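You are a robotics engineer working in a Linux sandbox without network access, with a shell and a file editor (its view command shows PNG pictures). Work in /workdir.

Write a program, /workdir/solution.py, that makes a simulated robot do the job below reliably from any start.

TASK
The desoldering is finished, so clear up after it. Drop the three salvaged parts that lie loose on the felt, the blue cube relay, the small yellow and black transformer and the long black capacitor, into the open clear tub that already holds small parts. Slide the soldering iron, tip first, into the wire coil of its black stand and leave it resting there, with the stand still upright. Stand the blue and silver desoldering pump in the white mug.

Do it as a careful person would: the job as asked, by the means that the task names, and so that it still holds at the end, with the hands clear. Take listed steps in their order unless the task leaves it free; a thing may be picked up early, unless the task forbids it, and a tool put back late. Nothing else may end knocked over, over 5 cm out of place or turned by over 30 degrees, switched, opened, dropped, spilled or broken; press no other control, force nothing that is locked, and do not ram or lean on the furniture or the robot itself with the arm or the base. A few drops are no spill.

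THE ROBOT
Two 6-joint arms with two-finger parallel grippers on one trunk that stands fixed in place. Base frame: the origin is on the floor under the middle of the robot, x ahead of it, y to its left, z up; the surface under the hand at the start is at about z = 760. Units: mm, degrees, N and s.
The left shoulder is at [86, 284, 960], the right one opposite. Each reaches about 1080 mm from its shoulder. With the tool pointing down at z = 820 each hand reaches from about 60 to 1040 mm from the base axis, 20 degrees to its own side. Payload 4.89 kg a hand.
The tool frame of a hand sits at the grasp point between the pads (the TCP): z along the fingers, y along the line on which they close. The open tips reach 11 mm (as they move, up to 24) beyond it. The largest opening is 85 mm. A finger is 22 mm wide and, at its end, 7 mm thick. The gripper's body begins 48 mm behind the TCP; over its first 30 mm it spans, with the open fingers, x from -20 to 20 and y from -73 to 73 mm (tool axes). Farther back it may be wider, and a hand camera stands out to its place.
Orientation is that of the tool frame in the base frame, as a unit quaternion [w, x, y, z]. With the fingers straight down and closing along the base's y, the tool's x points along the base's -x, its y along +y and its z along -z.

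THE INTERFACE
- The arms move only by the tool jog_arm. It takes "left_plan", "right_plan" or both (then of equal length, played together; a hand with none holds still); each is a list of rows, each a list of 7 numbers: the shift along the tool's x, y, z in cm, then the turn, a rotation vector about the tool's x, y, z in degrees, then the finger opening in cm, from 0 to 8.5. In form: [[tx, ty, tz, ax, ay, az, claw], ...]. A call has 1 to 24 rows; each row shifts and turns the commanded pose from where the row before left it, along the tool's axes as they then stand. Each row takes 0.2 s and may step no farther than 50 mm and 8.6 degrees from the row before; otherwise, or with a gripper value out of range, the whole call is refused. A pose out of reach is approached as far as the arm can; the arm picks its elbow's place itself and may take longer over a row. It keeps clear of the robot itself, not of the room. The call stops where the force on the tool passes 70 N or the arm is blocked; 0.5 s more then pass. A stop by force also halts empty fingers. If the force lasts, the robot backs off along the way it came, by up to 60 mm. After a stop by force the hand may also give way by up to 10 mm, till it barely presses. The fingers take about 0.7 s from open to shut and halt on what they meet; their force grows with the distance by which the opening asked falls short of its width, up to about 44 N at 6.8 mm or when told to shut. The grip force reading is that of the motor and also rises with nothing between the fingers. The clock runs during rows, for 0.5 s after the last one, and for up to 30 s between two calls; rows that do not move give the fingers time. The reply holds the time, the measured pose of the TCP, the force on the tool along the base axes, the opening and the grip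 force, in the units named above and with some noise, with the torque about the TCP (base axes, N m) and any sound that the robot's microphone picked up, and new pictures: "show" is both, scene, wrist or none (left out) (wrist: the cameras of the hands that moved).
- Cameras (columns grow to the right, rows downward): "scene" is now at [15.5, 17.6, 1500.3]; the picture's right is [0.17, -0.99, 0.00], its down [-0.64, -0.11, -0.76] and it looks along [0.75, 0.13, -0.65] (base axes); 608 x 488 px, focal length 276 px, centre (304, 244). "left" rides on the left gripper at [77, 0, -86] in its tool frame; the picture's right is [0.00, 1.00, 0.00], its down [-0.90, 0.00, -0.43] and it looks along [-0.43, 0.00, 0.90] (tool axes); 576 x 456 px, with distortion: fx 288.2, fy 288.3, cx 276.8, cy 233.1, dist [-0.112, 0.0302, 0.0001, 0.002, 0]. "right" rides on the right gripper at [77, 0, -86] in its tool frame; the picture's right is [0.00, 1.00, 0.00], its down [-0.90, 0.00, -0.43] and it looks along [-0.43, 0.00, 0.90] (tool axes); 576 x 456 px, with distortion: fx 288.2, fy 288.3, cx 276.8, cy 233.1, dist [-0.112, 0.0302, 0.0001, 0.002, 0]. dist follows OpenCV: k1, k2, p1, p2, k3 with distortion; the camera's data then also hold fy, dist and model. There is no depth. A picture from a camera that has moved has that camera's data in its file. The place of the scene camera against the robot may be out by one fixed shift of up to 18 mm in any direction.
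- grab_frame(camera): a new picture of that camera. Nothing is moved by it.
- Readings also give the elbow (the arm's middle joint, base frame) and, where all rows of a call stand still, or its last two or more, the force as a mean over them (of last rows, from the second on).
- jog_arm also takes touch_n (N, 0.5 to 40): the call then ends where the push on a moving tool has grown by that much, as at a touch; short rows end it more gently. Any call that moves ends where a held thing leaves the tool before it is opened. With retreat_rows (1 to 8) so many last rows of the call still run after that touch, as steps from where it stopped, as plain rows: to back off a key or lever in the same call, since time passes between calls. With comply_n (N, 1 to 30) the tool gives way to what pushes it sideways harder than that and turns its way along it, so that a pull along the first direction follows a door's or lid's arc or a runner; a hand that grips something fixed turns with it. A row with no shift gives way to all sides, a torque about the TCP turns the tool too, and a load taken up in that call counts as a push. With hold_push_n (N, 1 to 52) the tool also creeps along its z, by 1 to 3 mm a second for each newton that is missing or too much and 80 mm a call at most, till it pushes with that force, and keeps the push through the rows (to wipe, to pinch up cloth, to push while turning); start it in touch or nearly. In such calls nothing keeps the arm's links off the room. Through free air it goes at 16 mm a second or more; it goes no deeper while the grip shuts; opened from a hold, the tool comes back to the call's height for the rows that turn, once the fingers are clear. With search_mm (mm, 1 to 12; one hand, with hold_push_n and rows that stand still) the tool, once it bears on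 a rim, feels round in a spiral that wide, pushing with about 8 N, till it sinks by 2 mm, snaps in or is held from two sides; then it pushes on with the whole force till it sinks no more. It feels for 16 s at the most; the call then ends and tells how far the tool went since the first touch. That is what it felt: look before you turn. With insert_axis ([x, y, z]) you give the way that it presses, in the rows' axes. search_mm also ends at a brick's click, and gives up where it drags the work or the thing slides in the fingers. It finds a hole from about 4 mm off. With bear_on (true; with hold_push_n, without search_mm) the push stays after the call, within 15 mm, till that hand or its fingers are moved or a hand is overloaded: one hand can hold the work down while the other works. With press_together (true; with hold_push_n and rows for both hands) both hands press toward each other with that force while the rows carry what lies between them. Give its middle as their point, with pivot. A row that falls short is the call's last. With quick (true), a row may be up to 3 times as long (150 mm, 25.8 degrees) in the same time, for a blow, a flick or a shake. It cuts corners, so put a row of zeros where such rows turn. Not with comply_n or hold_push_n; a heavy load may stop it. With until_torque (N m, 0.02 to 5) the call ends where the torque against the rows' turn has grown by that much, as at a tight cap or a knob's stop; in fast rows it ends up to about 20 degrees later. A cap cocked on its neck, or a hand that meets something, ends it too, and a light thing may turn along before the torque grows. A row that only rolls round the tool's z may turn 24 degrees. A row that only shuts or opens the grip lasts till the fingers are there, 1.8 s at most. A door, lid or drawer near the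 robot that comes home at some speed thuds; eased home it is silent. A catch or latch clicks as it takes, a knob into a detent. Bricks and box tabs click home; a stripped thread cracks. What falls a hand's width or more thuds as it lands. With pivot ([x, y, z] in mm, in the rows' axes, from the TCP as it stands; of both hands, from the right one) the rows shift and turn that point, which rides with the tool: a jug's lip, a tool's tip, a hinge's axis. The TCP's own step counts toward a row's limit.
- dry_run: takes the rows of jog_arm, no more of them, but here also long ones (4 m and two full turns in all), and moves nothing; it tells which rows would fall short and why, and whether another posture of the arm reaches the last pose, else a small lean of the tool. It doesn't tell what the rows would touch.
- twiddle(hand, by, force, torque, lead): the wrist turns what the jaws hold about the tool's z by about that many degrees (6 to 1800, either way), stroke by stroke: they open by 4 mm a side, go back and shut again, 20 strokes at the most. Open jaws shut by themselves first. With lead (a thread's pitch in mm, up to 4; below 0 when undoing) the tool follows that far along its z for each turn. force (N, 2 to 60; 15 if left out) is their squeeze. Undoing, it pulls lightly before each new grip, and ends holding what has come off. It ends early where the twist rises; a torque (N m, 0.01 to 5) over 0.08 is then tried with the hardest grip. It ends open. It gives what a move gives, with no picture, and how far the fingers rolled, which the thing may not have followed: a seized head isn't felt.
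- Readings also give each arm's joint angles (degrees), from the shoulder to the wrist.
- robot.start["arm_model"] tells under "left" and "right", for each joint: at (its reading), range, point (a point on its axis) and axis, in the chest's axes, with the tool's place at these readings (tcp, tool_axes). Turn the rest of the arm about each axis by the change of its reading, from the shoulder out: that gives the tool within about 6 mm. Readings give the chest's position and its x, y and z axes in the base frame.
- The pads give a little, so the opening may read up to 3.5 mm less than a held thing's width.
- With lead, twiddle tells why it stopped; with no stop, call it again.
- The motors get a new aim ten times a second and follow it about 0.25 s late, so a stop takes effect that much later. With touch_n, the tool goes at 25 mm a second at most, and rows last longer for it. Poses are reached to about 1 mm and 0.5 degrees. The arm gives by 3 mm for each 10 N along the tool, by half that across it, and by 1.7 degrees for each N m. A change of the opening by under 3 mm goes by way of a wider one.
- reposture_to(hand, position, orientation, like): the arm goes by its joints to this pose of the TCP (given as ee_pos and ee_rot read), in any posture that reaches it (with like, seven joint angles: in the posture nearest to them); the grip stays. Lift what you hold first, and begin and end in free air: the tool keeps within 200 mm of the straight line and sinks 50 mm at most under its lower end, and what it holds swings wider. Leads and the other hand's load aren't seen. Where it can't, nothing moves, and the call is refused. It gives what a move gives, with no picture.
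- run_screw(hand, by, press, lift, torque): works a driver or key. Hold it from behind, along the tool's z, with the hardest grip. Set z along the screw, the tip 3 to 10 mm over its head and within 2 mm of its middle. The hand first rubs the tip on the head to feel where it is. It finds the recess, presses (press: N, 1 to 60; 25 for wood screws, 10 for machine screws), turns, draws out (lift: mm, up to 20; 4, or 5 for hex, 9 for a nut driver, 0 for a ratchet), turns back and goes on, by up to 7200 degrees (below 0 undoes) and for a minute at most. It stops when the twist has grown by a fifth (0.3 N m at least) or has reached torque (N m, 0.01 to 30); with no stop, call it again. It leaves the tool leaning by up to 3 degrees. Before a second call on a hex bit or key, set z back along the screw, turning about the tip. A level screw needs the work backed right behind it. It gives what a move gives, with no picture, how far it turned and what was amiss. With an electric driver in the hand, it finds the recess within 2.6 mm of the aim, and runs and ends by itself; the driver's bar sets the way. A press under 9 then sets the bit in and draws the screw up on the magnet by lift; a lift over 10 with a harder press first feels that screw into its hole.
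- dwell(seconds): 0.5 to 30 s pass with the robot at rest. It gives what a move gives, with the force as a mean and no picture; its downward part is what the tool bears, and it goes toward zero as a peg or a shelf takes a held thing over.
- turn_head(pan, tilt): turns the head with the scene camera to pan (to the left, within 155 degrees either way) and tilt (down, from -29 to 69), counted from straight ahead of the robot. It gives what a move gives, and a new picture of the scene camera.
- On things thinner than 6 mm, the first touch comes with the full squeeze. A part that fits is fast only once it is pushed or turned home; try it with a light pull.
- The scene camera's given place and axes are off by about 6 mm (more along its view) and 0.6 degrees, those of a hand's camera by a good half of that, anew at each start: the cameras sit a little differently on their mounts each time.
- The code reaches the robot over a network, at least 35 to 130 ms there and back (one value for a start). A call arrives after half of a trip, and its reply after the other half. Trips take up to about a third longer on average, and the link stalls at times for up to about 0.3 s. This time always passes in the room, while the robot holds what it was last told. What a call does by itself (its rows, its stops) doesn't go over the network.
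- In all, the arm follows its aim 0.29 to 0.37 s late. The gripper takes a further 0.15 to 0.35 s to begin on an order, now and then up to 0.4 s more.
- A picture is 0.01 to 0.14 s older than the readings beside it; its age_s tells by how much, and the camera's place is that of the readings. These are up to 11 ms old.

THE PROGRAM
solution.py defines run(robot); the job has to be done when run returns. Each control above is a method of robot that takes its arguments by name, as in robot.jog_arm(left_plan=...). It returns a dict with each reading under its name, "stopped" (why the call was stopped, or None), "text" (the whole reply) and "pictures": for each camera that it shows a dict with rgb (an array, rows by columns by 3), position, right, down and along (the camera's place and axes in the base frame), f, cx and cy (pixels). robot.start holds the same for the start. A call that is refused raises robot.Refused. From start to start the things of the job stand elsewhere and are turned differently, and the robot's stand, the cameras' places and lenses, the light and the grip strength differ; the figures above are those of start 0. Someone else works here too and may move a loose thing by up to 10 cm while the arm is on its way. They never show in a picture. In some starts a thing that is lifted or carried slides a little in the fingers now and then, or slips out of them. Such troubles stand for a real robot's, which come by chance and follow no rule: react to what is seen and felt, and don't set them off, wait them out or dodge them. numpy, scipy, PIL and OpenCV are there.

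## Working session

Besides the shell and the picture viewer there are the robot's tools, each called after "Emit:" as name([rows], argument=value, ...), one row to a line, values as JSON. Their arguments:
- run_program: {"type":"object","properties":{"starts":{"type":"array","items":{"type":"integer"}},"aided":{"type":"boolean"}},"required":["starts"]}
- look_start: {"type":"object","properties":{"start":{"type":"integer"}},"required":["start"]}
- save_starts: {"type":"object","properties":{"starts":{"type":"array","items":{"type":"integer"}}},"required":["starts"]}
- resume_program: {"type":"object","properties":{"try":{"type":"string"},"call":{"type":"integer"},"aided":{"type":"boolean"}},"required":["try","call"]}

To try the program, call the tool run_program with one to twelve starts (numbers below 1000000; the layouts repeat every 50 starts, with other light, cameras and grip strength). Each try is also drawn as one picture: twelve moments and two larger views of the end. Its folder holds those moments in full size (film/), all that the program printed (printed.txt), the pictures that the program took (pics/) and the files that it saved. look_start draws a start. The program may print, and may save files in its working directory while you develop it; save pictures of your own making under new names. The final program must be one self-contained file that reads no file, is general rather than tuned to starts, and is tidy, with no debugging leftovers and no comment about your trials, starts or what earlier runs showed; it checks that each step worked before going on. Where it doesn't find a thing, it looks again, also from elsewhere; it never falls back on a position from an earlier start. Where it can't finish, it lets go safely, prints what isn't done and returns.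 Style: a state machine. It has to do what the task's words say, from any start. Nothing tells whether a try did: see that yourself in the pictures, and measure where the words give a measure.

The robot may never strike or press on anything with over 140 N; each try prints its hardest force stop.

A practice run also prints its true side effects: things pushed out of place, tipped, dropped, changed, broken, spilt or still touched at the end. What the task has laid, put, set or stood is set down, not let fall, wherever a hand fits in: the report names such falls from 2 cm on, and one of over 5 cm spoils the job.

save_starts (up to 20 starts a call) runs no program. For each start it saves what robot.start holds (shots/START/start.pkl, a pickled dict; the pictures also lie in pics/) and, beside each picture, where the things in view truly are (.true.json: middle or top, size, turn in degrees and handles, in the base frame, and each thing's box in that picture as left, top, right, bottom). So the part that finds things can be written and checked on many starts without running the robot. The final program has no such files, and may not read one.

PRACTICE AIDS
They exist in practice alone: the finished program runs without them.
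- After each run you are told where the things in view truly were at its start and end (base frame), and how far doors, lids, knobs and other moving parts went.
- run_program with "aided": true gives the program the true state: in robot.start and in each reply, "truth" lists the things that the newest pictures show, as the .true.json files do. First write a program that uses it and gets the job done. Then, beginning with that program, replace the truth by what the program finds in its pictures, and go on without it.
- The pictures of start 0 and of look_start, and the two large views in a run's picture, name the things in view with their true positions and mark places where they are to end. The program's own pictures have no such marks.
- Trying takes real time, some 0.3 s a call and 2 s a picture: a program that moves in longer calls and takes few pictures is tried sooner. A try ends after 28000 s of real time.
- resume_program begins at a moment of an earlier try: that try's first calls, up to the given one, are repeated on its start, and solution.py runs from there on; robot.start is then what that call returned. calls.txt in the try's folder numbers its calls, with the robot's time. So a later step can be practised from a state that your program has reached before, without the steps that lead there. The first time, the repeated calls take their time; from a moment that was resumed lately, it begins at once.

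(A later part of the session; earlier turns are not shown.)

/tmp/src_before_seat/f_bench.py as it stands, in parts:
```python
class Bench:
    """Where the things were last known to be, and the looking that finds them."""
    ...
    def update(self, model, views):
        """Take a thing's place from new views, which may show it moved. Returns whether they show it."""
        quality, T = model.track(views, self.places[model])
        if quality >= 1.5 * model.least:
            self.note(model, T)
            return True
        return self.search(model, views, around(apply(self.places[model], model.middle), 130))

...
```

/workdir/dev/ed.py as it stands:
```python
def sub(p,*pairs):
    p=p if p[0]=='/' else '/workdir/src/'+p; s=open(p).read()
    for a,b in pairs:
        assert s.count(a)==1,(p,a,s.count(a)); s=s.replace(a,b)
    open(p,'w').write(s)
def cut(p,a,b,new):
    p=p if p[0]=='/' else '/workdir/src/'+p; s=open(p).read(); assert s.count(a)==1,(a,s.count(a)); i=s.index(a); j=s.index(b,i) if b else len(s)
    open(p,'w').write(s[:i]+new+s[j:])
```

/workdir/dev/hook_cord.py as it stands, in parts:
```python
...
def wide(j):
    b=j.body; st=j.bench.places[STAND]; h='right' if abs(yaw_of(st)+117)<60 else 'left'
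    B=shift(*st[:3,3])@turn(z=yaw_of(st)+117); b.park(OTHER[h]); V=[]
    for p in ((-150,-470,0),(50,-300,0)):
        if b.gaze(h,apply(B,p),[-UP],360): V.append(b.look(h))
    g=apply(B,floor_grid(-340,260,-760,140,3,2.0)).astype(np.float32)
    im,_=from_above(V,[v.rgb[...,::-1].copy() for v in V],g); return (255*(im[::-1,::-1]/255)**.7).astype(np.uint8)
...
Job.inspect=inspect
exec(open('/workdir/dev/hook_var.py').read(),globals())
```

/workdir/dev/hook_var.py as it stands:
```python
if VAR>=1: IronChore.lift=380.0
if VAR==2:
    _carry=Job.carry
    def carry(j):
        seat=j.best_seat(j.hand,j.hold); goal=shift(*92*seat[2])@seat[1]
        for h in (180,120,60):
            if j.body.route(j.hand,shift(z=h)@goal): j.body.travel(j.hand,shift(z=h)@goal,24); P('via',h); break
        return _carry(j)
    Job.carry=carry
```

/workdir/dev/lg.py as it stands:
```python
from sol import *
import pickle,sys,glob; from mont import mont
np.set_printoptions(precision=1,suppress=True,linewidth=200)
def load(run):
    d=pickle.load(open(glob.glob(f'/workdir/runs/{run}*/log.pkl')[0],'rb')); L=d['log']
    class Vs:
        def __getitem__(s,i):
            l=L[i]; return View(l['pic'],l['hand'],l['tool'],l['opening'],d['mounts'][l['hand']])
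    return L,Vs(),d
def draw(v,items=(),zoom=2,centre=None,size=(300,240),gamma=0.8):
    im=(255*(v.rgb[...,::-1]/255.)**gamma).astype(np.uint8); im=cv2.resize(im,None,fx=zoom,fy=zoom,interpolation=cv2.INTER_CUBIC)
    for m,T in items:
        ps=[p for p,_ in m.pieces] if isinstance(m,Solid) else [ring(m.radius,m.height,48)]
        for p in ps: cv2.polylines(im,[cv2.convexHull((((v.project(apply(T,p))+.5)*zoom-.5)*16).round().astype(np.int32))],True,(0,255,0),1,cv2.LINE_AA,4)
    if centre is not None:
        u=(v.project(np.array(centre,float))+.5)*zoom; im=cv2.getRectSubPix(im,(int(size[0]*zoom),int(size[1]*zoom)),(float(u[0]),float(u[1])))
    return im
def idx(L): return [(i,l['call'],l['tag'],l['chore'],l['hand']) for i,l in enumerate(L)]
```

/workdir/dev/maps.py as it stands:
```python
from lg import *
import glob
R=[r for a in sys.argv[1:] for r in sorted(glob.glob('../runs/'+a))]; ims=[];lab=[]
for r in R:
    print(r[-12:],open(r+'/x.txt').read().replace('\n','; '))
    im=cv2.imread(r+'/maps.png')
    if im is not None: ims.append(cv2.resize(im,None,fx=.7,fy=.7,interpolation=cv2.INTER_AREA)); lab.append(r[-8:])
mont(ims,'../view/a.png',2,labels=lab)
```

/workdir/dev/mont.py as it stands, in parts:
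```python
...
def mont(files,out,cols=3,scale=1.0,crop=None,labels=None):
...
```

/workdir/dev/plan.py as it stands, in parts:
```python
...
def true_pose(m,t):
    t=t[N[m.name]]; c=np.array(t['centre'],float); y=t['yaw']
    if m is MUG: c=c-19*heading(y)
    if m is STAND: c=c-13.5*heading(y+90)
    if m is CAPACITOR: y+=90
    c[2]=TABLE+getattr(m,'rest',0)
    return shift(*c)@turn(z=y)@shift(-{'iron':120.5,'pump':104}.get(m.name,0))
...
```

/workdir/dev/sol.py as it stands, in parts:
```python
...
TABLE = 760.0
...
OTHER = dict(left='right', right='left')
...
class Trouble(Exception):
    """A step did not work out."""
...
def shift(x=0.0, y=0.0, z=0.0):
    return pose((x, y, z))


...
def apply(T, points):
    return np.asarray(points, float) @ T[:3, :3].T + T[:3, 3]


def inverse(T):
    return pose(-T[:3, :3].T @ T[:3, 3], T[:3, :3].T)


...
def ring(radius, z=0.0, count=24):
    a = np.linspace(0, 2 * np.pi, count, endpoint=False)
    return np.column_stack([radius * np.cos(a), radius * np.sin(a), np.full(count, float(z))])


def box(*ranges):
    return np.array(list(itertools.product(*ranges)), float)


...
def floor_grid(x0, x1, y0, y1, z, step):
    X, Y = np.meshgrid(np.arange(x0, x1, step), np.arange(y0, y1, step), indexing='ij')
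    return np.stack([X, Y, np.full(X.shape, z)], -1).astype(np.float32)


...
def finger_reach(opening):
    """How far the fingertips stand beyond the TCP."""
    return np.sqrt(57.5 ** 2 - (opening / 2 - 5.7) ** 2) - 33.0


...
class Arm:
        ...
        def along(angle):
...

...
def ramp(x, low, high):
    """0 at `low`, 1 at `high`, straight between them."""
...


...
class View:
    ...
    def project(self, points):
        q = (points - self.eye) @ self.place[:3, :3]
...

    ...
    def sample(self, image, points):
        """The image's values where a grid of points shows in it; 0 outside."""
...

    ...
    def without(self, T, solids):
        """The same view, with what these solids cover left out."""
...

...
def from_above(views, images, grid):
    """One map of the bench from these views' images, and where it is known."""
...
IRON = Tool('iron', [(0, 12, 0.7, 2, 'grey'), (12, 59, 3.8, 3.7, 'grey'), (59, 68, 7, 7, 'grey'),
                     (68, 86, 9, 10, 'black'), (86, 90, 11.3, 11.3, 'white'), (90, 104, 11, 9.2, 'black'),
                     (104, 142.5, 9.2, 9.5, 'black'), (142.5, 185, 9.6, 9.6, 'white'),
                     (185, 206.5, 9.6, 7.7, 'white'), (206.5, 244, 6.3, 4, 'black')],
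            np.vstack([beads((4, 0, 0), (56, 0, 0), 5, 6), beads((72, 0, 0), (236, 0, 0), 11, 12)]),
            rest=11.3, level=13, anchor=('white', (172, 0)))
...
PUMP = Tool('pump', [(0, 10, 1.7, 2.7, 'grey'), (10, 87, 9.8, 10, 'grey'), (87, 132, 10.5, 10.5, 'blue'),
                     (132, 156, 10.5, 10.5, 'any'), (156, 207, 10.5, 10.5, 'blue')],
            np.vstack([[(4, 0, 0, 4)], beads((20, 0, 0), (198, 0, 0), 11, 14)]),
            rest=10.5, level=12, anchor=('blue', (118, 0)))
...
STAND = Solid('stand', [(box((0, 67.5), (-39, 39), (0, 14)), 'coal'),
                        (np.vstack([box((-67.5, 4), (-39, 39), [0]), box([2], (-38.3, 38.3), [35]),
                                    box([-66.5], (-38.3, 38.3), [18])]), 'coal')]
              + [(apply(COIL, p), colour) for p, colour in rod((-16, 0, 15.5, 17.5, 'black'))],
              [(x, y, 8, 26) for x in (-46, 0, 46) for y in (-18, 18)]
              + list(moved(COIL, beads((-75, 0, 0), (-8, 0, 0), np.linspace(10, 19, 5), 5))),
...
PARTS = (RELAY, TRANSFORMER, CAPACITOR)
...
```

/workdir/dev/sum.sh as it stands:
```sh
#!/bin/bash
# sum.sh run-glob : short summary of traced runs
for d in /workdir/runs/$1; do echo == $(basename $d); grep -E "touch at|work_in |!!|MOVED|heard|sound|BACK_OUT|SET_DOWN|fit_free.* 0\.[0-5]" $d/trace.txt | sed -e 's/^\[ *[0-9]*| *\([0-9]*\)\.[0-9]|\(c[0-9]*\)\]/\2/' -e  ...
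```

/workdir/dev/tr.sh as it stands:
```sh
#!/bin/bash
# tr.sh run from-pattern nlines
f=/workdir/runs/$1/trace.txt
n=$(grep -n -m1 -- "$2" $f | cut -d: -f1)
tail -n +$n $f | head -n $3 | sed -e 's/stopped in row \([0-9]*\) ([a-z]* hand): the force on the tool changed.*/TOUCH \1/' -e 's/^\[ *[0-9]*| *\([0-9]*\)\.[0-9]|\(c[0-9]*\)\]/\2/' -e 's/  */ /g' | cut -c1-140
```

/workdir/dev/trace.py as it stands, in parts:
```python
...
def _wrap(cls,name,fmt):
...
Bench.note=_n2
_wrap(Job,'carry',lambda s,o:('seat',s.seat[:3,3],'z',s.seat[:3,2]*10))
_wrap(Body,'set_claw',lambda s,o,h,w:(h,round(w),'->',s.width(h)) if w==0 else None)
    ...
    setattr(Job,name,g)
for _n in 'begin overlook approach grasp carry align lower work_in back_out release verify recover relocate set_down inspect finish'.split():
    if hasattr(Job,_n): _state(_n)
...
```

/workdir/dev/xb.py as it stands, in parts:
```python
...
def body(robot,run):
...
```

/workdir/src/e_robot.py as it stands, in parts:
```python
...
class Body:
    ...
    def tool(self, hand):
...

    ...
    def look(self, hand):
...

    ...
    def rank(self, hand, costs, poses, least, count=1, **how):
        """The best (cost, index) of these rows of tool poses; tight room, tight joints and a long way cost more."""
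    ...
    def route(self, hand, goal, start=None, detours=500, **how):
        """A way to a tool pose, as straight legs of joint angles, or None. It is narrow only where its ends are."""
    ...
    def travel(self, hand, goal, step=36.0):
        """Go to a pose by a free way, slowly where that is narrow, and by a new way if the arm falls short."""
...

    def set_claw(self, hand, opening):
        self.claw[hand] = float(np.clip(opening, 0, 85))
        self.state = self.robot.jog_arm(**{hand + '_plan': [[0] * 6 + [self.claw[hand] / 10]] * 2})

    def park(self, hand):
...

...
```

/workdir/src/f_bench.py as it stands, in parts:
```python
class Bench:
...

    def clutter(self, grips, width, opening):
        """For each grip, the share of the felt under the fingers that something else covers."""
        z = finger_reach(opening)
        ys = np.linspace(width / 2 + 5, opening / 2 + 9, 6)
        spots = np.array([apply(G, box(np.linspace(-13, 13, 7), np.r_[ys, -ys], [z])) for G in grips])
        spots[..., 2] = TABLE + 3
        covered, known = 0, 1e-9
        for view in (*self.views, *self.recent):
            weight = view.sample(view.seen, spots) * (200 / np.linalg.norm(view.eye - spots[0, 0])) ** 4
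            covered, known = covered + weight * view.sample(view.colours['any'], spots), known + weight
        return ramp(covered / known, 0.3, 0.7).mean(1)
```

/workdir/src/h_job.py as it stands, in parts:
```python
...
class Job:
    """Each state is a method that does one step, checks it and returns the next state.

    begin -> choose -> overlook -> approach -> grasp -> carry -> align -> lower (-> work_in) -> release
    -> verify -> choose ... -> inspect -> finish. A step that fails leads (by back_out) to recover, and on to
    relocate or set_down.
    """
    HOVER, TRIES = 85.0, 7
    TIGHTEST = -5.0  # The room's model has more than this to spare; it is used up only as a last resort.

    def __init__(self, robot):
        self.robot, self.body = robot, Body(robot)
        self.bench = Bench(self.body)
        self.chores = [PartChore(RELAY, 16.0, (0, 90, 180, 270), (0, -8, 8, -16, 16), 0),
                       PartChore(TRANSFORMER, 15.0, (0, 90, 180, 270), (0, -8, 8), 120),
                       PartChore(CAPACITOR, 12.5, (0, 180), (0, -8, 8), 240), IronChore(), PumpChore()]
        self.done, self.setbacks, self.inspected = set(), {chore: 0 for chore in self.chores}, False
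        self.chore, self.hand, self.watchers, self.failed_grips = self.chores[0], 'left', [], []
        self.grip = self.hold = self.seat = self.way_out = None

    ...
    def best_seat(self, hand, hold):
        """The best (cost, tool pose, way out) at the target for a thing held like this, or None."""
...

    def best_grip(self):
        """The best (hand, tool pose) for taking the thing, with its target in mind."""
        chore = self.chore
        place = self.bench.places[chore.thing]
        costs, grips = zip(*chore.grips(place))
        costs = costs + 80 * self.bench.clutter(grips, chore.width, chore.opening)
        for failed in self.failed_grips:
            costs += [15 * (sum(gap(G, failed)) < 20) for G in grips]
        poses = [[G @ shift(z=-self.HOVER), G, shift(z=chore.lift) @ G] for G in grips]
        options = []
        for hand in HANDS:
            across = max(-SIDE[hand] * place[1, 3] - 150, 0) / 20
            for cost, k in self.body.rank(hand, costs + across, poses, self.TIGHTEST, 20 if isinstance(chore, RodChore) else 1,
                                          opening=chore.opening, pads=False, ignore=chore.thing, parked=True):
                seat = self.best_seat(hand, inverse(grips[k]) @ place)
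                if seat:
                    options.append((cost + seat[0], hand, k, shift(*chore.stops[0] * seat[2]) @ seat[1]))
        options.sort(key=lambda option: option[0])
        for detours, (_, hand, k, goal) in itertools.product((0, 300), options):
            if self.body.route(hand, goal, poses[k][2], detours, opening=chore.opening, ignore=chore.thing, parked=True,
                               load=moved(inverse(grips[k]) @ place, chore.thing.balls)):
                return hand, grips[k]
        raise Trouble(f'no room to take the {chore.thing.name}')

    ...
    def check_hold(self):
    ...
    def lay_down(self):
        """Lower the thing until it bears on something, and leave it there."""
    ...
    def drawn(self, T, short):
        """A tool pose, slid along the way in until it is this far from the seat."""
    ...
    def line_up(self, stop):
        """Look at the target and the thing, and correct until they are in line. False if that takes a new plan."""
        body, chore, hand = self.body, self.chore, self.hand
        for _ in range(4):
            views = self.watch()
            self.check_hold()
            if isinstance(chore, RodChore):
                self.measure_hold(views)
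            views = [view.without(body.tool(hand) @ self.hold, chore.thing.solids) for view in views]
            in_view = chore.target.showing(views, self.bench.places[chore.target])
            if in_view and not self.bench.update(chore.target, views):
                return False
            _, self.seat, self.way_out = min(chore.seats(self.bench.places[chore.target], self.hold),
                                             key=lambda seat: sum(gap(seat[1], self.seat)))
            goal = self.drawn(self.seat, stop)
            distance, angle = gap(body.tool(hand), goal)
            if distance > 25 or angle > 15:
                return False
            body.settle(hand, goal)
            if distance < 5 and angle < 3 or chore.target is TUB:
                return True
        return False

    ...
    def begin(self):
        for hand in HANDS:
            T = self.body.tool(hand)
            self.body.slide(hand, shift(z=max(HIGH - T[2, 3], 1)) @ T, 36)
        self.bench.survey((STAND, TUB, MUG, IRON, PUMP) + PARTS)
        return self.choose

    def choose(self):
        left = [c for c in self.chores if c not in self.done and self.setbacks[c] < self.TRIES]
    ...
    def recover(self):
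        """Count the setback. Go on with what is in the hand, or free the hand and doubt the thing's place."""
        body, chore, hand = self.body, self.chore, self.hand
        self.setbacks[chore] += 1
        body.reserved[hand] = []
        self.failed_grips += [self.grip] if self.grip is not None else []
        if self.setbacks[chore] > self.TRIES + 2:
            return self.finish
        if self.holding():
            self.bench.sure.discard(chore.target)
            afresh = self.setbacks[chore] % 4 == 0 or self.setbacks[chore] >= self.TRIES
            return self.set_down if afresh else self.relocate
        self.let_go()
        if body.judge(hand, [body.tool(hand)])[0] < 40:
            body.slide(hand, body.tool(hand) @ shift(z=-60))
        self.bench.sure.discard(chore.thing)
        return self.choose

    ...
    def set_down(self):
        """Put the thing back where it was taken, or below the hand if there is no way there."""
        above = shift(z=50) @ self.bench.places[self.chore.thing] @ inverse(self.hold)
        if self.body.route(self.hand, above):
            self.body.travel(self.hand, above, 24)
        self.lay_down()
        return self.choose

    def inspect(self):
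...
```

View /workdir/view/a.png

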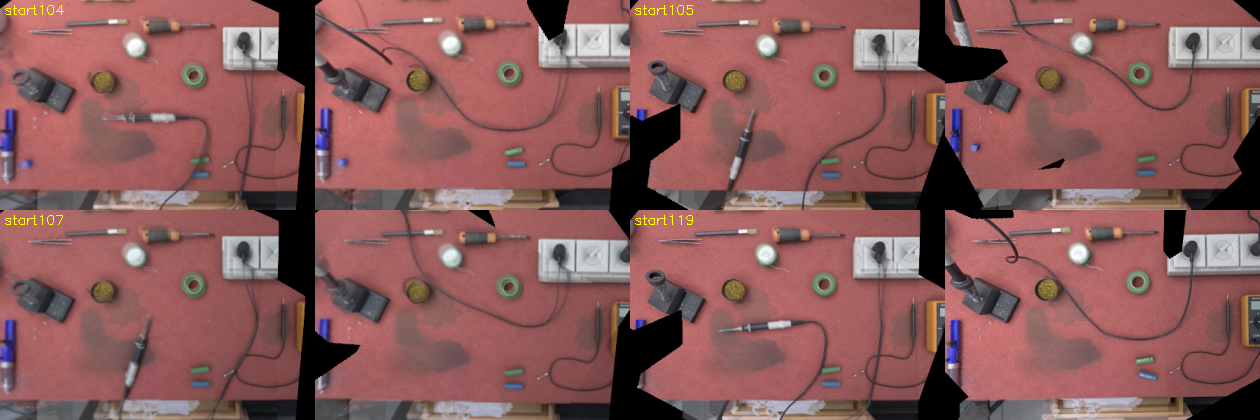

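```bash
cd /workdir
cat > /tmp/e3.py <<'E'
import sys; sys.path.insert(0,'/workdir/dev')
from ed import *
sub('e_robot.py',('''    def set_claw(self''','''    def soar(self, hand, T):
        """Go as high over a pose as the arm's reach and the room allow."""
        offsets = box((0, -60, -120), [0], np.arange(1230, 1000, -30) - T[2, 3])
        poses = np.array([shift(*offset) @ T for offset in offsets])
        for _, k in self.rank(hand, -offsets @ (0.25, 0, 0.5), poses[:, None], 12, 4):
            if self.route(hand, poses[k], detours=0):
                return self.travel(hand, poses[k], 24)

    def set_claw(self'''))
sub('h_job.py',('''        self.check_hold()
        return self.carry

    def carry(self):
        """Bring the thing before its target."""
        self.body.park(OTHER[self.hand])
        seat = self.best_seat(self.hand, self.hold)
        if not seat:
            raise Trouble(f'no room at the {self.chore.target.name}')
        _, self.seat, self.way_out = seat
        self.body.travel(self.hand, self.drawn(self.seat, self.chore.stops[0]), 24)
''','''        self.check_hold()
        return self.hoist if len(chore.thing.cord_ends) else self.carry

    def hoist(self):
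        """Cross the bench high up, so that the cord passes over the small things and does not sweep them along."""
        for T in (self.body.tool(self.hand), self.entrance()):
            self.body.soar(self.hand, T)
            self.check_hold()
        return self.carry

    def carry(self):
        """Bring the thing before its target."""
        self.body.park(OTHER[self.hand])
        self.body.travel(self.hand, self.entrance(), 24)
'''),('''    def best_grip(self):''','''    def entrance(self):
        """Choose the seat for the thing in the hand, and return the tool pose before it."""
        seat = self.best_seat(self.hand, self.hold)
        if not seat:
            raise Trouble(f'no room at the {self.chore.target.name}')
        _, self.seat, self.way_out = seat
        return self.drawn(self.seat, self.chore.stops[0])

    def best_grip(self):'''),('grasp -> carry -> align -> lower (-> work_in) -> release\n    -> verify','grasp (-> hoist) -> carry -> align -> lower (-> work_in)\n    -> release -> verify'))
sub('/workdir/dev/trace.py',("grasp carry align","grasp hoist carry align"),("_wrap(Job,'carry'","_wrap(Body,'soar',lambda s,o,h,T:(s.tool(h)[:3,3],'from',T[:3,3]))\n_wrap(Job,'carry'"))
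sub('/workdir/dev/sum.sh',('touch at|','soar|touch at|'),("| cut","| grep -v 'fit_free [a-z]* 0.[6-9]' | cut"))
E
python /tmp/e3.py; : > dev/hook_var.py; sed -i 's/for p in ((-150,-470,0),(50,-300,0))/for p in ((-150,-470,0),(50,-300,0),(-150,-50,0))/; s/floor_grid(-340,260,-760,140,3,2.0)/floor_grid(-340,260,-680,220,3,2.0)/' dev/hook_cord.py; cp dev/hook_cord.py dev/hook.py; python dev/build.py dev/trace.py
```

```text
(no output)
```

Emit:
run_program(starts=[51,56,68,70], aided=true)

```text
start 51: the program ran to its end; ended at 323 s after 129 calls; force stops 0; side effects: none; picture: runs/042_start51/film.png
truly, at the start (base frame, mm): small yellow transformer middle [780.0, -80.0, 768.0], turned 90.0 degrees; clear parts tub middle [657.0, -217.0, 788.0], turned 163.0 degrees; blue relay middle [770.0, 71.0, 767.0], turned 178.0 degrees; long black capacitor middle [880.0, -70.0, 766.0], turned 90.0 degrees; soldering iron middle [912.0, 220.0, 771.0], turned -69.0 degrees; iron stand coil top [654.0, 127.0, 803.0], turned 63.0 degrees; blue desoldering pump middle [821.0, 23.0, 773.0], turned -170.0 degrees; mug middle [564.0, -34.0, 807.0], turned -5.0 degrees; soldering iron stand middle [651.0, 142.0, 818.0], turned 63.0 degrees; lid middle [515.0, -180.0, 812.0], turned 90.0 degrees; tweezers leg middle [498.0, 136.0, 764.0], turned to -0.0 degrees (shut 0.0, open 5.0); steel tweezers middle [492.0, 145.0, 764.0], turned 90.0 degrees; black speaker cabinet middle [739.0, -427.0, 945.0], turned 90.0 degrees; lidded spare tub middle [515.0, -180.0, 787.0], turned 90.0 degrees; pale yellow disc capacitor middle [635.0, -215.0, 776.0], turned -177.0 degrees; black flux brush middle [469.0, 272.0, 764.0], turned 93.0 degrees
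truly, at the end (base frame, mm): small yellow transformer middle [780.0, -80.0, 768.0], turned 90.0 degrees; clear parts tub middle [657.0, -217.0, 788.0], turned 163.0 degrees; blue relay middle [770.0, 71.0, 767.0], turned 178.0 degrees; long black capacitor middle [880.0, -70.0, 766.0], turned 90.0 degrees; soldering iron middle [592.0, 159.0, 899.0], turned 153.0 degrees; iron stand coil top [660.0, 122.0, 803.0], turned 59.0 degrees; blue desoldering pump middle [670.0, 428.0, 775.0], turned 125.0 degrees; mug middle [564.0, -34.0, 807.0], turned -5.0 degrees; soldering iron stand middle [657.0, 137.0, 818.0], turned 59.0 degrees; soldering iron heat dial middle [567.0, 176.0, 948.0], turned to 150.0 degrees (shut 0.0, open 250.0); lid middle [270.0, -695.0, 970.0], turned 120.0 degrees; brass wool middle [635.0, 300.0, 781.0], slid to -0.0 (shut 0.0, open 14.0); brass wool tip cleaner middle [635.0, 300.0, 775.0], turned 90.0 degrees; sponge middle [510.0, -400.0, 776.0]; tweezers leg middle [498.0, 136.0, 764.0], turned to -0.0 degrees (shut 0.0, open 5.0); rosin lump middle [782.0, -200.0, 764.0], turned 90.0 degrees
truly, parts that move: tweezers leg turns from 0 (shut) to 5 (open) degrees: -0 at the start, -0 to -0 on the way, -0 at the end; desoldering pump plunger slides from 0 (shut) to 48 (open) mm: 45 at the start, 45 to 45 on the way, 45 at the end; brass wool slides from 0 (shut) to 14 (open) mm: -0 at the start, -0 to -0 on the way, -0 at the end; soldering iron heat dial turns from 0 (shut) to 250 (open) degrees: 150 at the start, 150 to 150 on the way, 150 at the end; desoldering pump release button slides from 0 (shut) to 3 (open) mm: -0 at the start, -0 to -0 on the way, -0 at the end; multimeter dial turns from 0 (shut) to 180 (open) degrees: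 0 at the start, 0 to 0 on the way, 0 at the end; left bench drawer slides from 0 (shut) to 320 (open) mm: 92 at the start, 92 to 92 on the way, 92 at the end

start 56: the program ran to its end; ended at 231 s after 89 calls; force stops 0; side effects: none; picture: runs/042_start56/film.png
truly, at the start (base frame, mm): small yellow transformer middle [620.0, 230.0, 768.0], turned -90.0 degrees; clear parts tub middle [746.0, 367.0, 788.0], turned 71.0 degrees; blue relay middle [593.0, 310.0, 767.0], turned 55.0 degrees; long black capacitor middle [520.0, 220.0, 766.0], turned -90.0 degrees; soldering iron middle [567.0, -37.0, 771.0], turned 89.0 degrees; iron stand coil top [746.0, 23.0, 803.0], turned -117.0 degrees; blue desoldering pump middle [578.0, 145.0, 771.0], turned 3.0 degrees; mug middle [840.0, 177.0, 807.0], turned -60.0 degrees; soldering iron stand middle [749.0, 8.0, 818.0], turned -117.0 degrees; black speaker cabinet middle [661.0, 578.0, 945.0], turned -90.0 degrees; rosin lump middle [618.0, 350.0, 764.0], turned -90.0 degrees; soldering iron heat dial middle [568.0, 20.0, 780.0], turned to 150.0 degrees (shut 0.0, open 250.0); desoldering pump release button middle [572.0, 158.0, 766.0], slid to -0.0 (shut 0.0, open 3.0); soldering iron cord middle [682.0, -217.0, 768.0]; desoldering pump plunger middle [613.0, 150.0, 770.0], slid to 45.0 (shut 0.0, open 48.0); brass wool middle [765.0, -150.0, 781.0], slid to -0.0 (shut 0.0, open 14.0)
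truly, at the end (base frame, mm): small yellow transformer middle [620.0, 230.0, 768.0], turned -90.0 degrees; clear parts tub middle [746.0, 367.0, 788.0], turned 71.0 degrees; blue relay middle [593.0, 310.0, 767.0], turned 55.0 degrees; long black capacitor middle [520.0, 220.0, 766.0], turned -90.0 degrees; soldering iron middle [814.0, -10.0, 895.0], turned -25.0 degrees; iron stand coil top [746.0, 23.0, 803.0], turned -117.0 degrees; blue desoldering pump middle [578.0, 141.0, 770.0], turned 3.0 degrees; mug middle [840.0, 177.0, 807.0], turned -60.0 degrees; soldering iron stand middle [749.0, 8.0, 818.0], turned -117.0 degrees; soldering iron heat dial middle [840.0, -26.0, 944.0], turned to 150.0 degrees (shut 0.0, open 250.0); solder slug middle [674.0, 25.0, 761.0], turned -140.0 degrees; solder slug middle [654.0, 56.0, 761.0], turned -10.0 degrees; desoldering pump plunger middle [613.0, 146.0, 771.0], slid to 45.0 (shut 0.0, open 48.0); brass wool middle [765.0, -150.0, 781.0], slid to -0.0 (shut 0.0, open 14.0); black speaker cabinet middle [661.0, 578.0, 945.0], turned -90.0 degrees; brass wool tip cleaner middle [765.0, -150.0, 775.0], turned -90.0 degrees
truly, parts that move: soldering iron heat dial turns from 0 (shut) to 250 (open) degrees: 150 at the start, 150 to 150 on the way, 150 at the end; desoldering pump release button slides from 0 (shut) to 3 (open) mm: -0 at the start, -0 to -0 on the way, -0 at the end; desoldering pump plunger slides from 0 (shut) to 48 (open) mm: 45 at the start, 45 to 45 on the way, 45 at the end; brass wool slides from 0 (shut) to 14 (open) mm: -0 at the start, -0 to -0 on the way, -0 at the end; tweezers leg turns from 0 (shut) to 5 (open) degrees: -0 at the start, -0 to -0 on the way, -0 at the end

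start 68: the program ran to its end; ended at 226 s after 87 calls; force stops 0; side effects: none; picture: runs/042_start68/film.png
truly, at the start (base frame, mm): small yellow transformer middle [670.0, 180.0, 768.0], turned -90.0 degrees; clear parts tub middle [795.0, 300.0, 788.0], turned -49.0 degrees; blue relay middle [567.0, 270.0, 767.0], turned -161.0 degrees; long black capacitor middle [570.0, 170.0, 766.0], turned -90.0 degrees; soldering iron middle [614.0, -135.0, 771.0], turned 73.0 degrees; iron stand coil top [796.0, -27.0, 803.0], turned -117.0 degrees; blue desoldering pump middle [630.0, 86.0, 770.0], turned -3.0 degrees; mug middle [953.0, 116.0, 807.0], turned -179.0 degrees; soldering iron stand middle [799.0, -42.0, 818.0], turned -117.0 degrees; black speaker cabinet middle [711.0, 527.0, 945.0], turned -90.0 degrees; soldering iron cord middle [646.0, -252.0, 766.0]; soldering iron heat dial middle [631.0, -81.0, 780.0], turned to 150.0 degrees (shut 0.0, open 250.0); brass wool middle [815.0, -200.0, 781.0], slid to -0.0 (shut 0.0, open 14.0); brass wool tip cleaner middle [815.0, -200.0, 775.0], turned -90.0 degrees; repair note middle [500.0, -223.0, 693.0]; penlight battery middle [590.0, -470.0, 767.0], turned -82.0 degrees
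truly, at the end (base frame, mm): small yellow transformer middle [670.0, 180.0, 768.0], turned -90.0 degrees; clear parts tub middle [795.0, 300.0, 788.0], turned -49.0 degrees; blue relay middle [567.0, 270.0, 767.0], turned -161.0 degrees; long black capacitor middle [570.0, 170.0, 766.0], turned -90.0 degrees; soldering iron middle [863.0, -61.0, 894.0], turned -25.0 degrees; iron stand coil top [795.0, -27.0, 803.0], turned -117.0 degrees; blue desoldering pump middle [630.0, 86.0, 770.0], turned -3.0 degrees; mug middle [953.0, 116.0, 807.0], turned -179.0 degrees; soldering iron stand middle [799.0, -43.0, 818.0], turned -117.0 degrees; soldering iron heat dial middle [889.0, -77.0, 944.0], turned to 150.0 degrees (shut 0.0, open 250.0); desoldering pump plunger middle [666.0, 88.0, 771.0], slid to 45.0 (shut 0.0, open 48.0); desoldering pump release button middle [626.0, 100.0, 770.0], slid to -0.0 (shut 0.0, open 3.0); brass wool middle [815.0, -200.0, 781.0], slid to -0.0 (shut 0.0, open 14.0); soldering iron cord middle [878.0, -242.0, 835.0]; brass wool tip cleaner middle [815.0, -200.0, 775.0], turned -90.0 degrees; black speaker cabinet middle [711.0, 527.0, 945.0], turned -90.0 degrees
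truly, parts that move: soldering iron heat dial turns from 0 (shut) to 250 (open) degrees: 150 at the start, 150 to 150 on the way, 150 at the end; brass wool slides from 0 (shut) to 14 (open) mm: -0 at the start, -0 to -0 on the way, -0 at the end; desoldering pump plunger slides from 0 (shut) to 48 (open) mm: 45 at the start, 45 to 45 on the way, 45 at the end; desoldering pump release button slides from 0 (shut) to 3 (open) mm: -0 at the start, -0 to -0 on the way, -0 at the end; tweezers leg turns from 0 (shut) to 5 (open) degrees: -0 at the start, -0 to -0 on the way, -0 at the end; multimeter dial turns from 0 (shut) to 180 (open) degrees: 0 at the start, 0 to 0 on the way, 0 at the end

start 70: the program ran to its end; ended at 259 s after 99 calls; force stops 0; side effects: none; picture: runs/042_start70/film.png
truly, at the start (base frame, mm): small yellow transformer middle [780.0, -80.0, 768.0], turned 90.0 degrees; clear parts tub middle [675.0, -160.0, 788.0], turned -135.0 degrees; blue relay middle [661.0, -253.0, 767.0], turned -54.0 degrees; long black capacitor middle [880.0, -70.0, 766.0], turned 90.0 degrees; soldering iron middle [865.0, 192.0, 771.0], turned -30.0 degrees; iron stand coil top [654.0, 127.0, 803.0], turned 63.0 degrees; blue desoldering pump middle [821.0, 29.0, 770.0], turned 179.0 degrees; mug middle [519.0, -15.0, 807.0], turned -155.0 degrees; soldering iron stand middle [651.0, 142.0, 818.0], turned 63.0 degrees; black speaker cabinet middle [739.0, -427.0, 945.0], turned 90.0 degrees; lid middle [515.0, -180.0, 812.0], turned 90.0 degrees; lidded spare tub middle [515.0, -180.0, 787.0], turned 90.0 degrees; pale yellow disc capacitor middle [663.0, -178.0, 776.0], turned -116.0 degrees; dark green capacitor middle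 [671.0, -191.0, 770.0], turned -135.0 degrees; red film capacitor middle [647.0, -172.0, 767.0], turned -65.0 degrees; dark grey inductor middle [662.0, -177.0, 769.0], turned -135.0 degrees
truly, at the end (base frame, mm): clear parts tub middle [675.0, -160.0, 788.0], turned -135.0 degrees; blue relay middle [661.0, -253.0, 767.0], turned -54.0 degrees; long black capacitor middle [880.0, -70.0, 766.0], turned 90.0 degrees; soldering iron middle [589.0, 160.0, 896.0], turned 153.0 degrees; iron stand coil top [655.0, 127.0, 803.0], turned 63.0 degrees; blue desoldering pump middle [821.0, 29.0, 770.0], turned 179.0 degrees; mug middle [519.0, -15.0, 807.0], turned -155.0 degrees; soldering iron stand middle [651.0, 142.0, 818.0], turned 63.0 degrees; soldering iron heat dial middle [565.0, 183.0, 944.0], turned to 150.0 degrees (shut 0.0, open 250.0); desoldering pump release button middle [826.0, 29.0, 784.0], slid to -0.0 (shut 0.0, open 3.0); lid middle [270.0, -695.0, 970.0], turned 120.0 degrees; desoldering pump plunger middle [785.0, 30.0, 774.0], slid to 45.0 (shut 0.0, open 48.0); brass wool middle [635.0, 300.0, 781.0], slid to -0.0 (shut 0.0, open 14.0); brass wool tip cleaner middle [635.0, 300.0, 775.0], turned 90.0 degrees; sponge middle [510.0, -400.0, 776.0]; black speaker cabinet middle [739.0, -427.0, 945.0], turned 90.0 degrees
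truly, parts that move: brass wool slides from 0 (shut) to 14 (open) mm: -0 at the start, -0 to -0 on the way, -0 at the end; desoldering pump plunger slides from 0 (shut) to 48 (open) mm: 45 at the start, 45 to 45 on the way, 45 at the end; soldering iron heat dial turns from 0 (shut) to 250 (open) degrees: 150 at the start, 150 to 150 on the way, 150 at the end; desoldering pump release button slides from 0 (shut) to 3 (open) mm: -0 at the start, -0 to -0 on the way, -0 at the end; tweezers leg turns from 0 (shut) to 5 (open) degrees: -0 at the start, -0 to -0 on the way, -0 at the end; multimeter dial turns from 0 (shut) to 180 (open) degrees: 0 at the start, 0 to 0 on the way, 0 at the end
```

```bash
cd /workdir/dev; python maps.py '042*'; ./sum.sh '042*'; ./tr.sh 042_start51 "HOIST" 26
```

```text
/042_start51 blue desoldering pump 432mm -65deg; soldering iron stand 8mm -4deg; penlight battery 12mm 18deg; penlight battery 40mm -8deg; 
/042_start56 
/042_start68 
/042_start70 penlight battery 40mm -8deg; insulating tape 13mm -12deg; 
== 042_start51
c61 soar [ 793.2 211.9 1169.2] from [915.3 211.9 896.1]
c63 soar [ 470.4 183. 1228.4] from [531.4 185. 998.5]
c79 touch at [69.6 0.7 0.1]
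c113 work_in release 70 70 70 70 70 70 70 71 71 71 72 72 71 71 71 71 71 72 73 75 78 78 79 79 79 80 78 78 79 80 82 84 86 86 uv [2.1 5.2] 
c117 MOVED stand [ 6.1 -6.7] err [1.4 1.9 0.7] tilt 0
== 042_start56
c57 soar [ 446.7 -11.2 1230.1] from [568. -10.6 896.5]
c59 soar [ 810.7 -49.9 1230.9] from [ 871.4 -48.6 1010.7]
c71 touch at [71.4 -0.1 -0.2]
c75 work_in release 76 81 85 85 uv [0. 0.8] 
== 042_start68
c57 soar [ 501.2 -110.4 1229.3] from [ 620.4 -111. 897.8]
c59 soar [ 802.9 -97.4 1231.5] from [ 922.7 -99.1 1011.4]
c70 touch at [68. -0.2 -0.2]
c75 work_in release 70 76 80 84 85 uv [-0.3 0.1] 
== 042_start70
c59 soar [ 751.9 186.9 1227.6] from [873.8 186.2 898.6]
c62 soar [ 534.7 204. 1230.4] from [534.5 203.8 993.7]
c78 touch at [70.4 0.6 0.4]
c84 work_in release 74 76 79 82 84 85 uv [0.8 0.2] 
c59 HOIST iron
c61 soar [ 793.2 211.9 1169.2] from [915.3 211.9 896.1]
c63 soar [ 470.4 183. 1228.4] from [531.4 185. 998.5]
c63 CARRY iron
c65 carry seat [586.7 169.9 925.7] z [-8.2 -0.1 -5.7]
c65 ALIGN iron
c67 gaze right True [ -91.6 -220.1 130.8]
c69 measure_hold tip [-132.1 0. 5.1] axis [4.8] err [ 1.4 -0.7 -1.8 0.4] tilt 51
c69 track stand 0.88 err [ 1.1 3.2 -0.2] tilt 0
c72 measure_hold tip [-132.1 0. 5.9] axis [4.4] err [ 0.4 -1.1 -2.1 -0.8] tilt 55
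c72 track stand 0.87 err [0.6 2.8 0.1] tilt 0
c73 LOWER iron
c74 jog left [576.9 176.8 946.2] F [ 0.1 -1.1 -0.3] w 18.6 
c76 measure_hold tip [-132.1 0. 5.9] axis [4.4] err [ 0.6 -0.4 -2.5 -0.6] tilt 55
c76 track stand 0.84 err [ 0.8 2.8 -0.1] tilt 0
c78 jog left [580.5 173.4 936.8] F [ 0.1 -0.8 -0.4] w 18.6 
c79 jog left [588.9 169.5 925.2] F [ 0.7 -0.2 0. ] w 18.6 TOUCH 15
c79 touch at [69.6 0.7 0.1]
c79 WORK_IN iron
c91 jog left [591.8 171.9 923.9] F [-0.5 -2.9 3.7] w 18.6 
c94 jog left [587.8 170.4 922.1] F [-0.3 0.5 3.6] w 18.6 
c113 work_in release 70 70 70 70 70 70 70 71 71 71 72 72 71 71 71 71 71 72 73 75 78 78 79 79 79 80 78 78 79 80 82 84 86 86 uv [2.1 5.2] 
c113 RELEASE iron
c115 VERIFY iron
c117 track stand 0.81 err [1.4 1.9 0.7] tilt 0
c117 MOVED stand [ 6.1 -6.7] err [1.4 1.9 0.7] tilt 0
```

View /workdir/view/a.png

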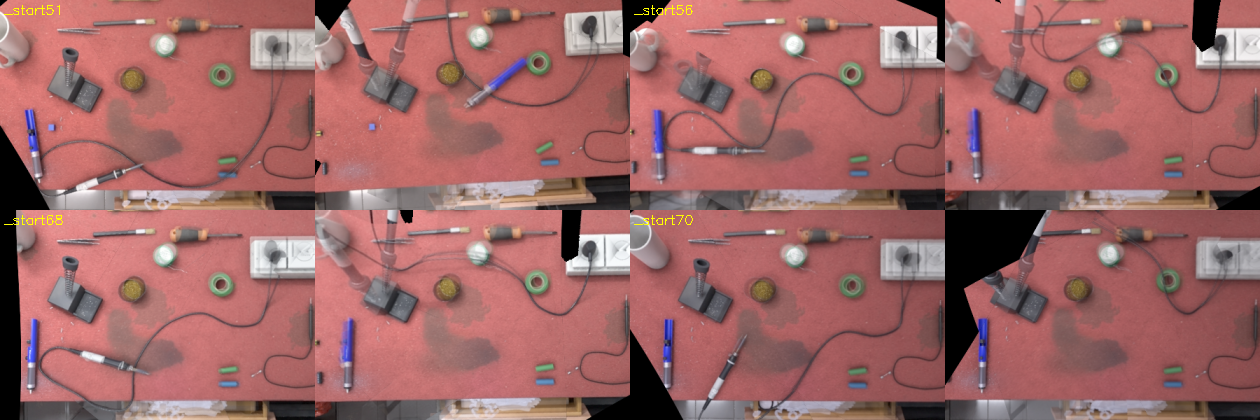

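```bash
cd /workdir/dev; cat > crop.py <<'E'
from lg import *
# crop.py run name half call... : crops around a thing's true centre
r,name,half=sys.argv[1:4]; half=int(half); L,V,d=load(r); ims=[];lab=[]
c=[]
for l,v in zip(L,V):
    for t in l['truth'] or []:
        if t['name']==name and (not sys.argv[4:] or str(l['call']) in sys.argv[4:]): c.append((np.linalg.norm(v.eye-t['centre']),l['call'],v,np.array(t['centre'])))
for dist,call,v,p in sorted(sorted(c,key=lambda x:x[0])[:8],key=lambda x:x[1]):
    h=int(half*288/dist); u=v.project(p)
    im=cv2.getRectSubPix(v.rgb[...,::-1].copy(),(2*h,2*h),tuple(map(float,u))); ims.append(cv2.resize(im,(340,340),interpolation=cv2.INTER_CUBIC)); lab.append(f'c{call}')
mont(ims,'../view/a.png',4,labels=lab)
E
python - <<'E'
from lg import *
L,V,d=load('038_start1')
print([(l['call'],l['tag'][:3],int(np.linalg.norm(v.eye-t['centre']))) for l,v in zip(L,V) for t in l['truth'] or [] if t['name']=='blue desoldering pump' and np.linalg.norm(v.eye-t['centre'])<330])
E
python crop.py 038_start1 'blue desoldering pump' 130
```

```text
[(27, 'beg', 313), (33, 'beg', 316), (42, 'app', 193), (45, 'gra', 146), (47, 'gra', 111), (69, 'app', 260), (72, 'gra', 224), (74, 'gra', 204), (82, 'ali', 325), (88, 'ver', 324), (96, 'app', 234), (99, 'gra', 198), (101, 'gra', 181), (108, 'ali', 272), (114, 'ver', 274), (125, 'app', 250), (128, 'gra', 214), (130, 'gra', 196), (228, 'app', 196), (231, 'app', 206), (234, 'gra', 155), (236, 'gra', 121), (248, 'ali', 121), (249, 'ali', 272), (251, 'ali', 122), (252, 'ali', 270), (258, 'ver', 192), (267, 'ins', 267)]
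```

View /workdir/view/a.png

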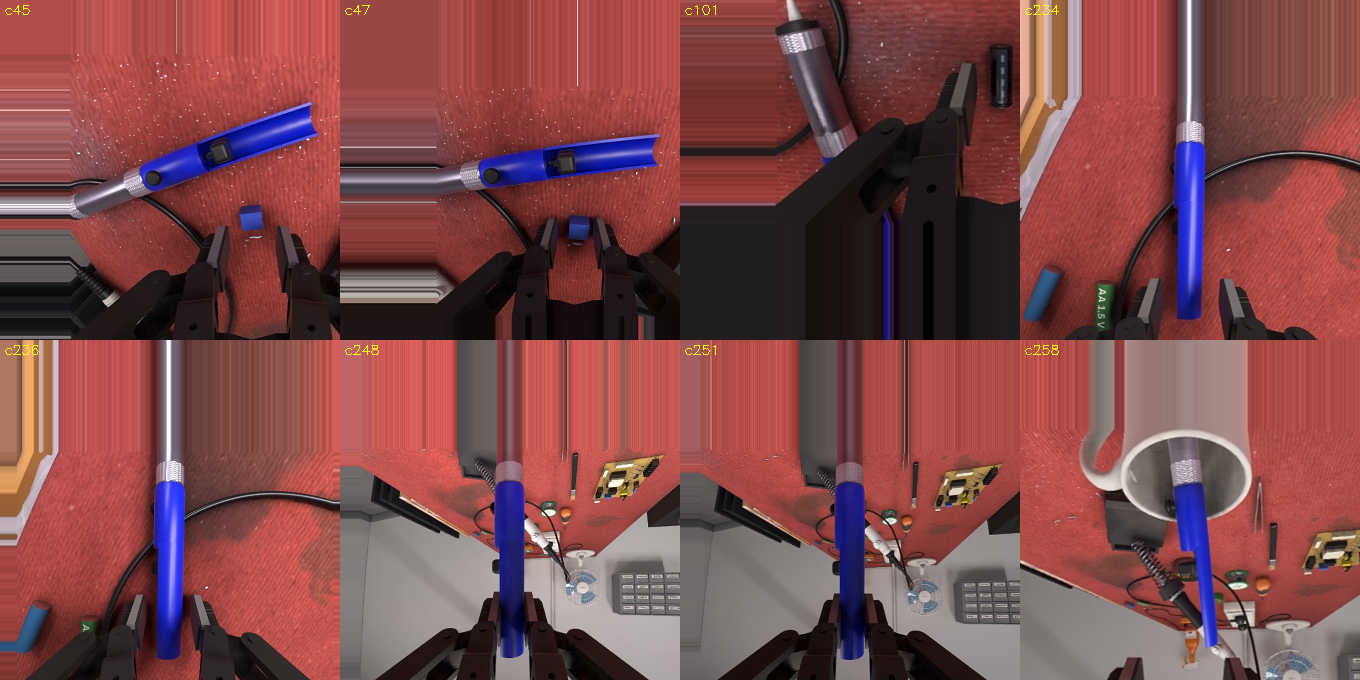

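```bash
cd /workdir
cat > /tmp/e4.py <<'E'
import sys; sys.path.insert(0,'/workdir/dev')
from ed import *
sub('e_robot.py',('''    def soar(self, hand, T):
        """Go as high over a pose as the arm's reach and the room allow."""
        offsets = box((0, -60, -120), [0], np.arange(1230, 1000, -30) - T[2, 3])''','''    def soar(self, hand, T, height):
        """Go over a pose, as near to this height as the arm's reach and the room allow."""
        offsets = box((0, -60, -120), [0], TABLE + height - T[2, 3] - np.arange(0, 150, 30))'''))
cut('f_bench.py','    def clutter',None,'''    def share(self, colour, spots, without=None):
        """How much of a colour the nearest views show on the felt under these spots, with one thing left out."""
        spots = np.dstack([spots[..., :2], np.full(spots.shape[:2], TABLE + 3)])
        covered, known = 0, 1e-9
        for view in (*self.views, *self.recent):
            view = view.without(self.places[without], without.solids) if without else view
            weight = view.sample(view.seen, spots) * (200 / np.linalg.norm(view.eye - spots[0, 0])) ** 4
            covered, known = covered + weight * view.sample(view.colours[colour], spots), known + weight
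        return covered / known

    def clutter(self, grips, width, opening):
        """For each grip, the share of the felt under the fingers that something else covers."""
        ys = np.linspace(width / 2 + 5, opening / 2 + 9, 6)
        tips = box(np.linspace(-13, 13, 7), np.r_[ys, -ys], [finger_reach(opening)])
        return ramp(self.share('any', np.array([apply(G, tips) for G in grips])), 0.3, 0.7).mean(1)

    def on_cord(self, model):
        """Whether something black runs up to a long thing from both sides."""
        sides = np.array([box(np.arange(10, model.length, 1.5), [y], [0]) for y in (-19, 19)])
        return (self.share('black', apply(self.places[model], sides), model).max(1) > 0.5).all()

    def aside(self, model):
        """A pose on bare felt for a long thing, close to where it was."""
        offsets = np.vstack([ring(radius, count=16) for radius in (45, 60, 80, 110)])
        poses = [shift(*offset) @ self.places[model] for offset in offsets]
        area = box(np.arange(-15, model.length + 15, 3), np.arange(-30, 31, 3), [0])
        covered = ramp(self.share('any', np.array([apply(T, area) for T in poses]), model), 0.3, 0.7).mean(1)
        to_iron = np.linalg.norm([(T - self.places[IRON])[:3, 3] for T in poses], axis=1)
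        return poses[np.argmin(8000 * covered + np.linalg.norm(offsets, axis=1) - 0.5 * to_iron)]
''')
s=open('/workdir/src/g_chores.py').read()
open('/workdir/src/g_chores.py','w').write(s+'''

class AsideChore(PumpChore):
    """A pump that lies on the iron's cord would roll away as the cord rises, so it is first laid beside it."""
    text = 'the desoldering pump off the cord'
''')
sub('h_job.py',('''        self.done, self.setbacks, self.inspected = set(), {chore: 0 for chore in self.chores}, False''','''        self.done, self.setbacks, self.inspected = set(), collections.Counter(), False'''),
('''PUMP) + PARTS)
''','''PUMP) + PARTS)
        if {IRON, PUMP} <= self.bench.sure and self.bench.on_cord(PUMP):
            self.chores.insert(len(PARTS), AsideChore())
'''),
('''        return self.hoist if len(chore.thing.cord_ends) else self.carry
''','''        return {AsideChore: self.set_aside, IronChore: self.hoist}.get(type(chore), self.carry)

    def set_aside(self):
        self.chores.remove(self.chore)
        self.bench.places[self.chore.thing] = self.bench.aside(self.chore.thing)
        return self.set_down
'''),
('''        for T in (self.body.tool(self.hand), self.entrance()):
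            self.body.soar(self.hand, T)''','''        for T, height in ((self.body.tool(self.hand), 440), (self.entrance(), 380)):
            self.body.soar(self.hand, T, height)'''),
('''            return self.set_down if afresh else self.relocate''','''            return self.set_down if afresh or isinstance(chore, AsideChore) else self.relocate'''),
('''        """Put the thing back where it was taken, or below the hand if there is no way there."""''','''        """Put the thing at its place on the felt, or below the hand if there is no way there."""'''),
('''        self.lay_down()
        return self.choose''','''        self.lay_down()
        self.bench.update(self.chore.thing, [self.bench.look(self.hand)])
        return self.choose'''))
sub('/workdir/dev/trace.py',("grasp hoist carry","grasp set_aside hoist carry"),("lambda s,o,h,T:(s.tool","lambda s,o,h,T,*a:(s.tool"))
E
python /tmp/e4.py; python dev/build.py; cd dev; cat lg.py; cat > t30.py <<'E'
from lg import *
from plan import true_pose
import glob,os
seen={}
for r in sorted(glob.glob('../runs/*/log.pkl'))[::-1]:
    r=r.split('/')[2]; n=int(r.split('start')[1])%50
    if n in seen: continue
    try: L,V,d=load(r)
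    except Exception as e: continue
    vs=[v for l,v in zip(L,V) if l['tag']=='begin'][:12]; t={x['name']:x for l in L[:12][::-1] for x in l['truth'] or []}
    if len(vs)<10 or 'blue desoldering pump' not in t or 'soldering iron' not in t: continue
    B=Bench(None); B.views=vs; B.places={m:true_pose(m,t) for m in (PUMP,IRON,STAND)}
    sides=np.array([box(np.arange(10,207,1.5),[y],[0]) for y in (-19,19)])
    a=B.aside(PUMP); seen[n]=1
    print(n,np.round(100*B.share('black',apply(B.places[PUMP],sides),PUMP).max(1)).astype(int),(inverse(B.places[PUMP])@a)[:2,3].round().astype(int),end='; ',flush=True)
E
time python t30.py
```

```text
from sol import *
import pickle,sys,glob; from mont import mont
np.set_printoptions(precision=1,suppress=True,linewidth=200)
def load(run):
    d=pickle.load(open(glob.glob(f'/workdir/runs/{run}*/log.pkl')[0],'rb')); L=d['log']
    class Vs:
        def __getitem__(s,i):
            l=L[i]; return View(l['pic'],l['hand'],l['tool'],l['opening'],d['mounts'][l['hand']])
    return L,Vs(),d
def draw(v,items=(),zoom=2,centre=None,size=(300,240),gamma=0.8):
    im=(255*(v.rgb[...,::-1]/255.)**gamma).astype(np.uint8); im=cv2.resize(im,None,fx=zoom,fy=zoom,interpolation=cv2.INTER_CUBIC)
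    for m,T in items:
        ps=[p for p,_ in m.pieces] if isinstance(m,Solid) else [ring(m.radius,m.height,48)]
        for p in ps: cv2.polylines(im,[cv2.convexHull((((v.project(apply(T,p))+.5)*zoom-.5)*16).round().astype(np.int32))],True,(0,255,0),1,cv2.LINE_AA,4)
    if centre is not None:
        u=(v.project(np.array(centre,float))+.5)*zoom; im=cv2.getRectSubPix(im,(int(size[0]*zoom),int(size[1]*zoom)),(float(u[0]),float(u[1])))
    return im
def idx(L): return [(i,l['call'],l['tag'],l['chore'],l['hand']) for i,l in enumerate(L)]
20 [41 62] [-1 45]; 18 [99 70] [15 42]; 6 [95 23] [ 2 45]; 1 [89 62] [32 51]; 19 [38 55] [-1 45]; 7 [36 60] [-1 45]; 5 [32 54] [-1 45]; 4 [29 57] [-1 45]; 24 [37 45] [-1 45]; 26 [31 39] [45  1]; 25 [36 63] [55 24]; 23 [43 60] [-1 45]; 22 [27 69] [42 43]; 17 [28 49] [45  1]; 16 [37 42] [-1 45]; 15 [35 58] [16 42]; 21 [33 54] [-1 45]; 11 [15 57] [-1 45]; 27 [34 48] [-1 45]; 9 [33 61] [45  1]; 14 [45 50] [-1 45]; 10 [34 46] [-1 45]; 28 [32 56] [16 42]; 12 [36 48] [-1 45]; 8 [96 54] [ 0 45]; 29 [43 48] [  1 -45]; 3 [38 44] [-1 45]; 13 [44 55] [31 32]; 0 [32 46] [41 18]; 2 [41 56] [-1 45]; 
real	1m36.413s
user	1m25.266s
sys	0m12.749s
```

```bash
cd /workdir/dev; cat > t31.py <<'E'
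from lg import *
from plan import true_pose
ims=[];lab=[]
for r in sys.argv[1:]:
    L,V,d=load(r); vs=[V[i] for i,l in enumerate(L) if l['tag']=='begin'][:12]; t={x['name']:x for l in L[:12][::-1] for x in l['truth'] or []}
    B=Bench(None); B.views=vs; B.places={m:true_pose(m,t) for m in (PUMP,IRON,STAND)}
    g=apply(B.places[PUMP],floor_grid(-20,230,-60,60,0,1.0)); m=B.share('black',g,PUMP)
    g[...,2]=TABLE+3; im,_=from_above(vs,[v.rgb[...,::-1].copy() for v in vs],g.astype(np.float32))
    ims.append(np.hstack([im.astype(np.uint8),np.dstack([(255*m).astype(np.uint8)]*3)])); lab.append(r[-7:])
mont(ims,'../view/a.png',5,labels=lab)
E
python t31.py 042_start51 038_start1 042_start68 042_start56 039_start72
```

```text
(no output)
```

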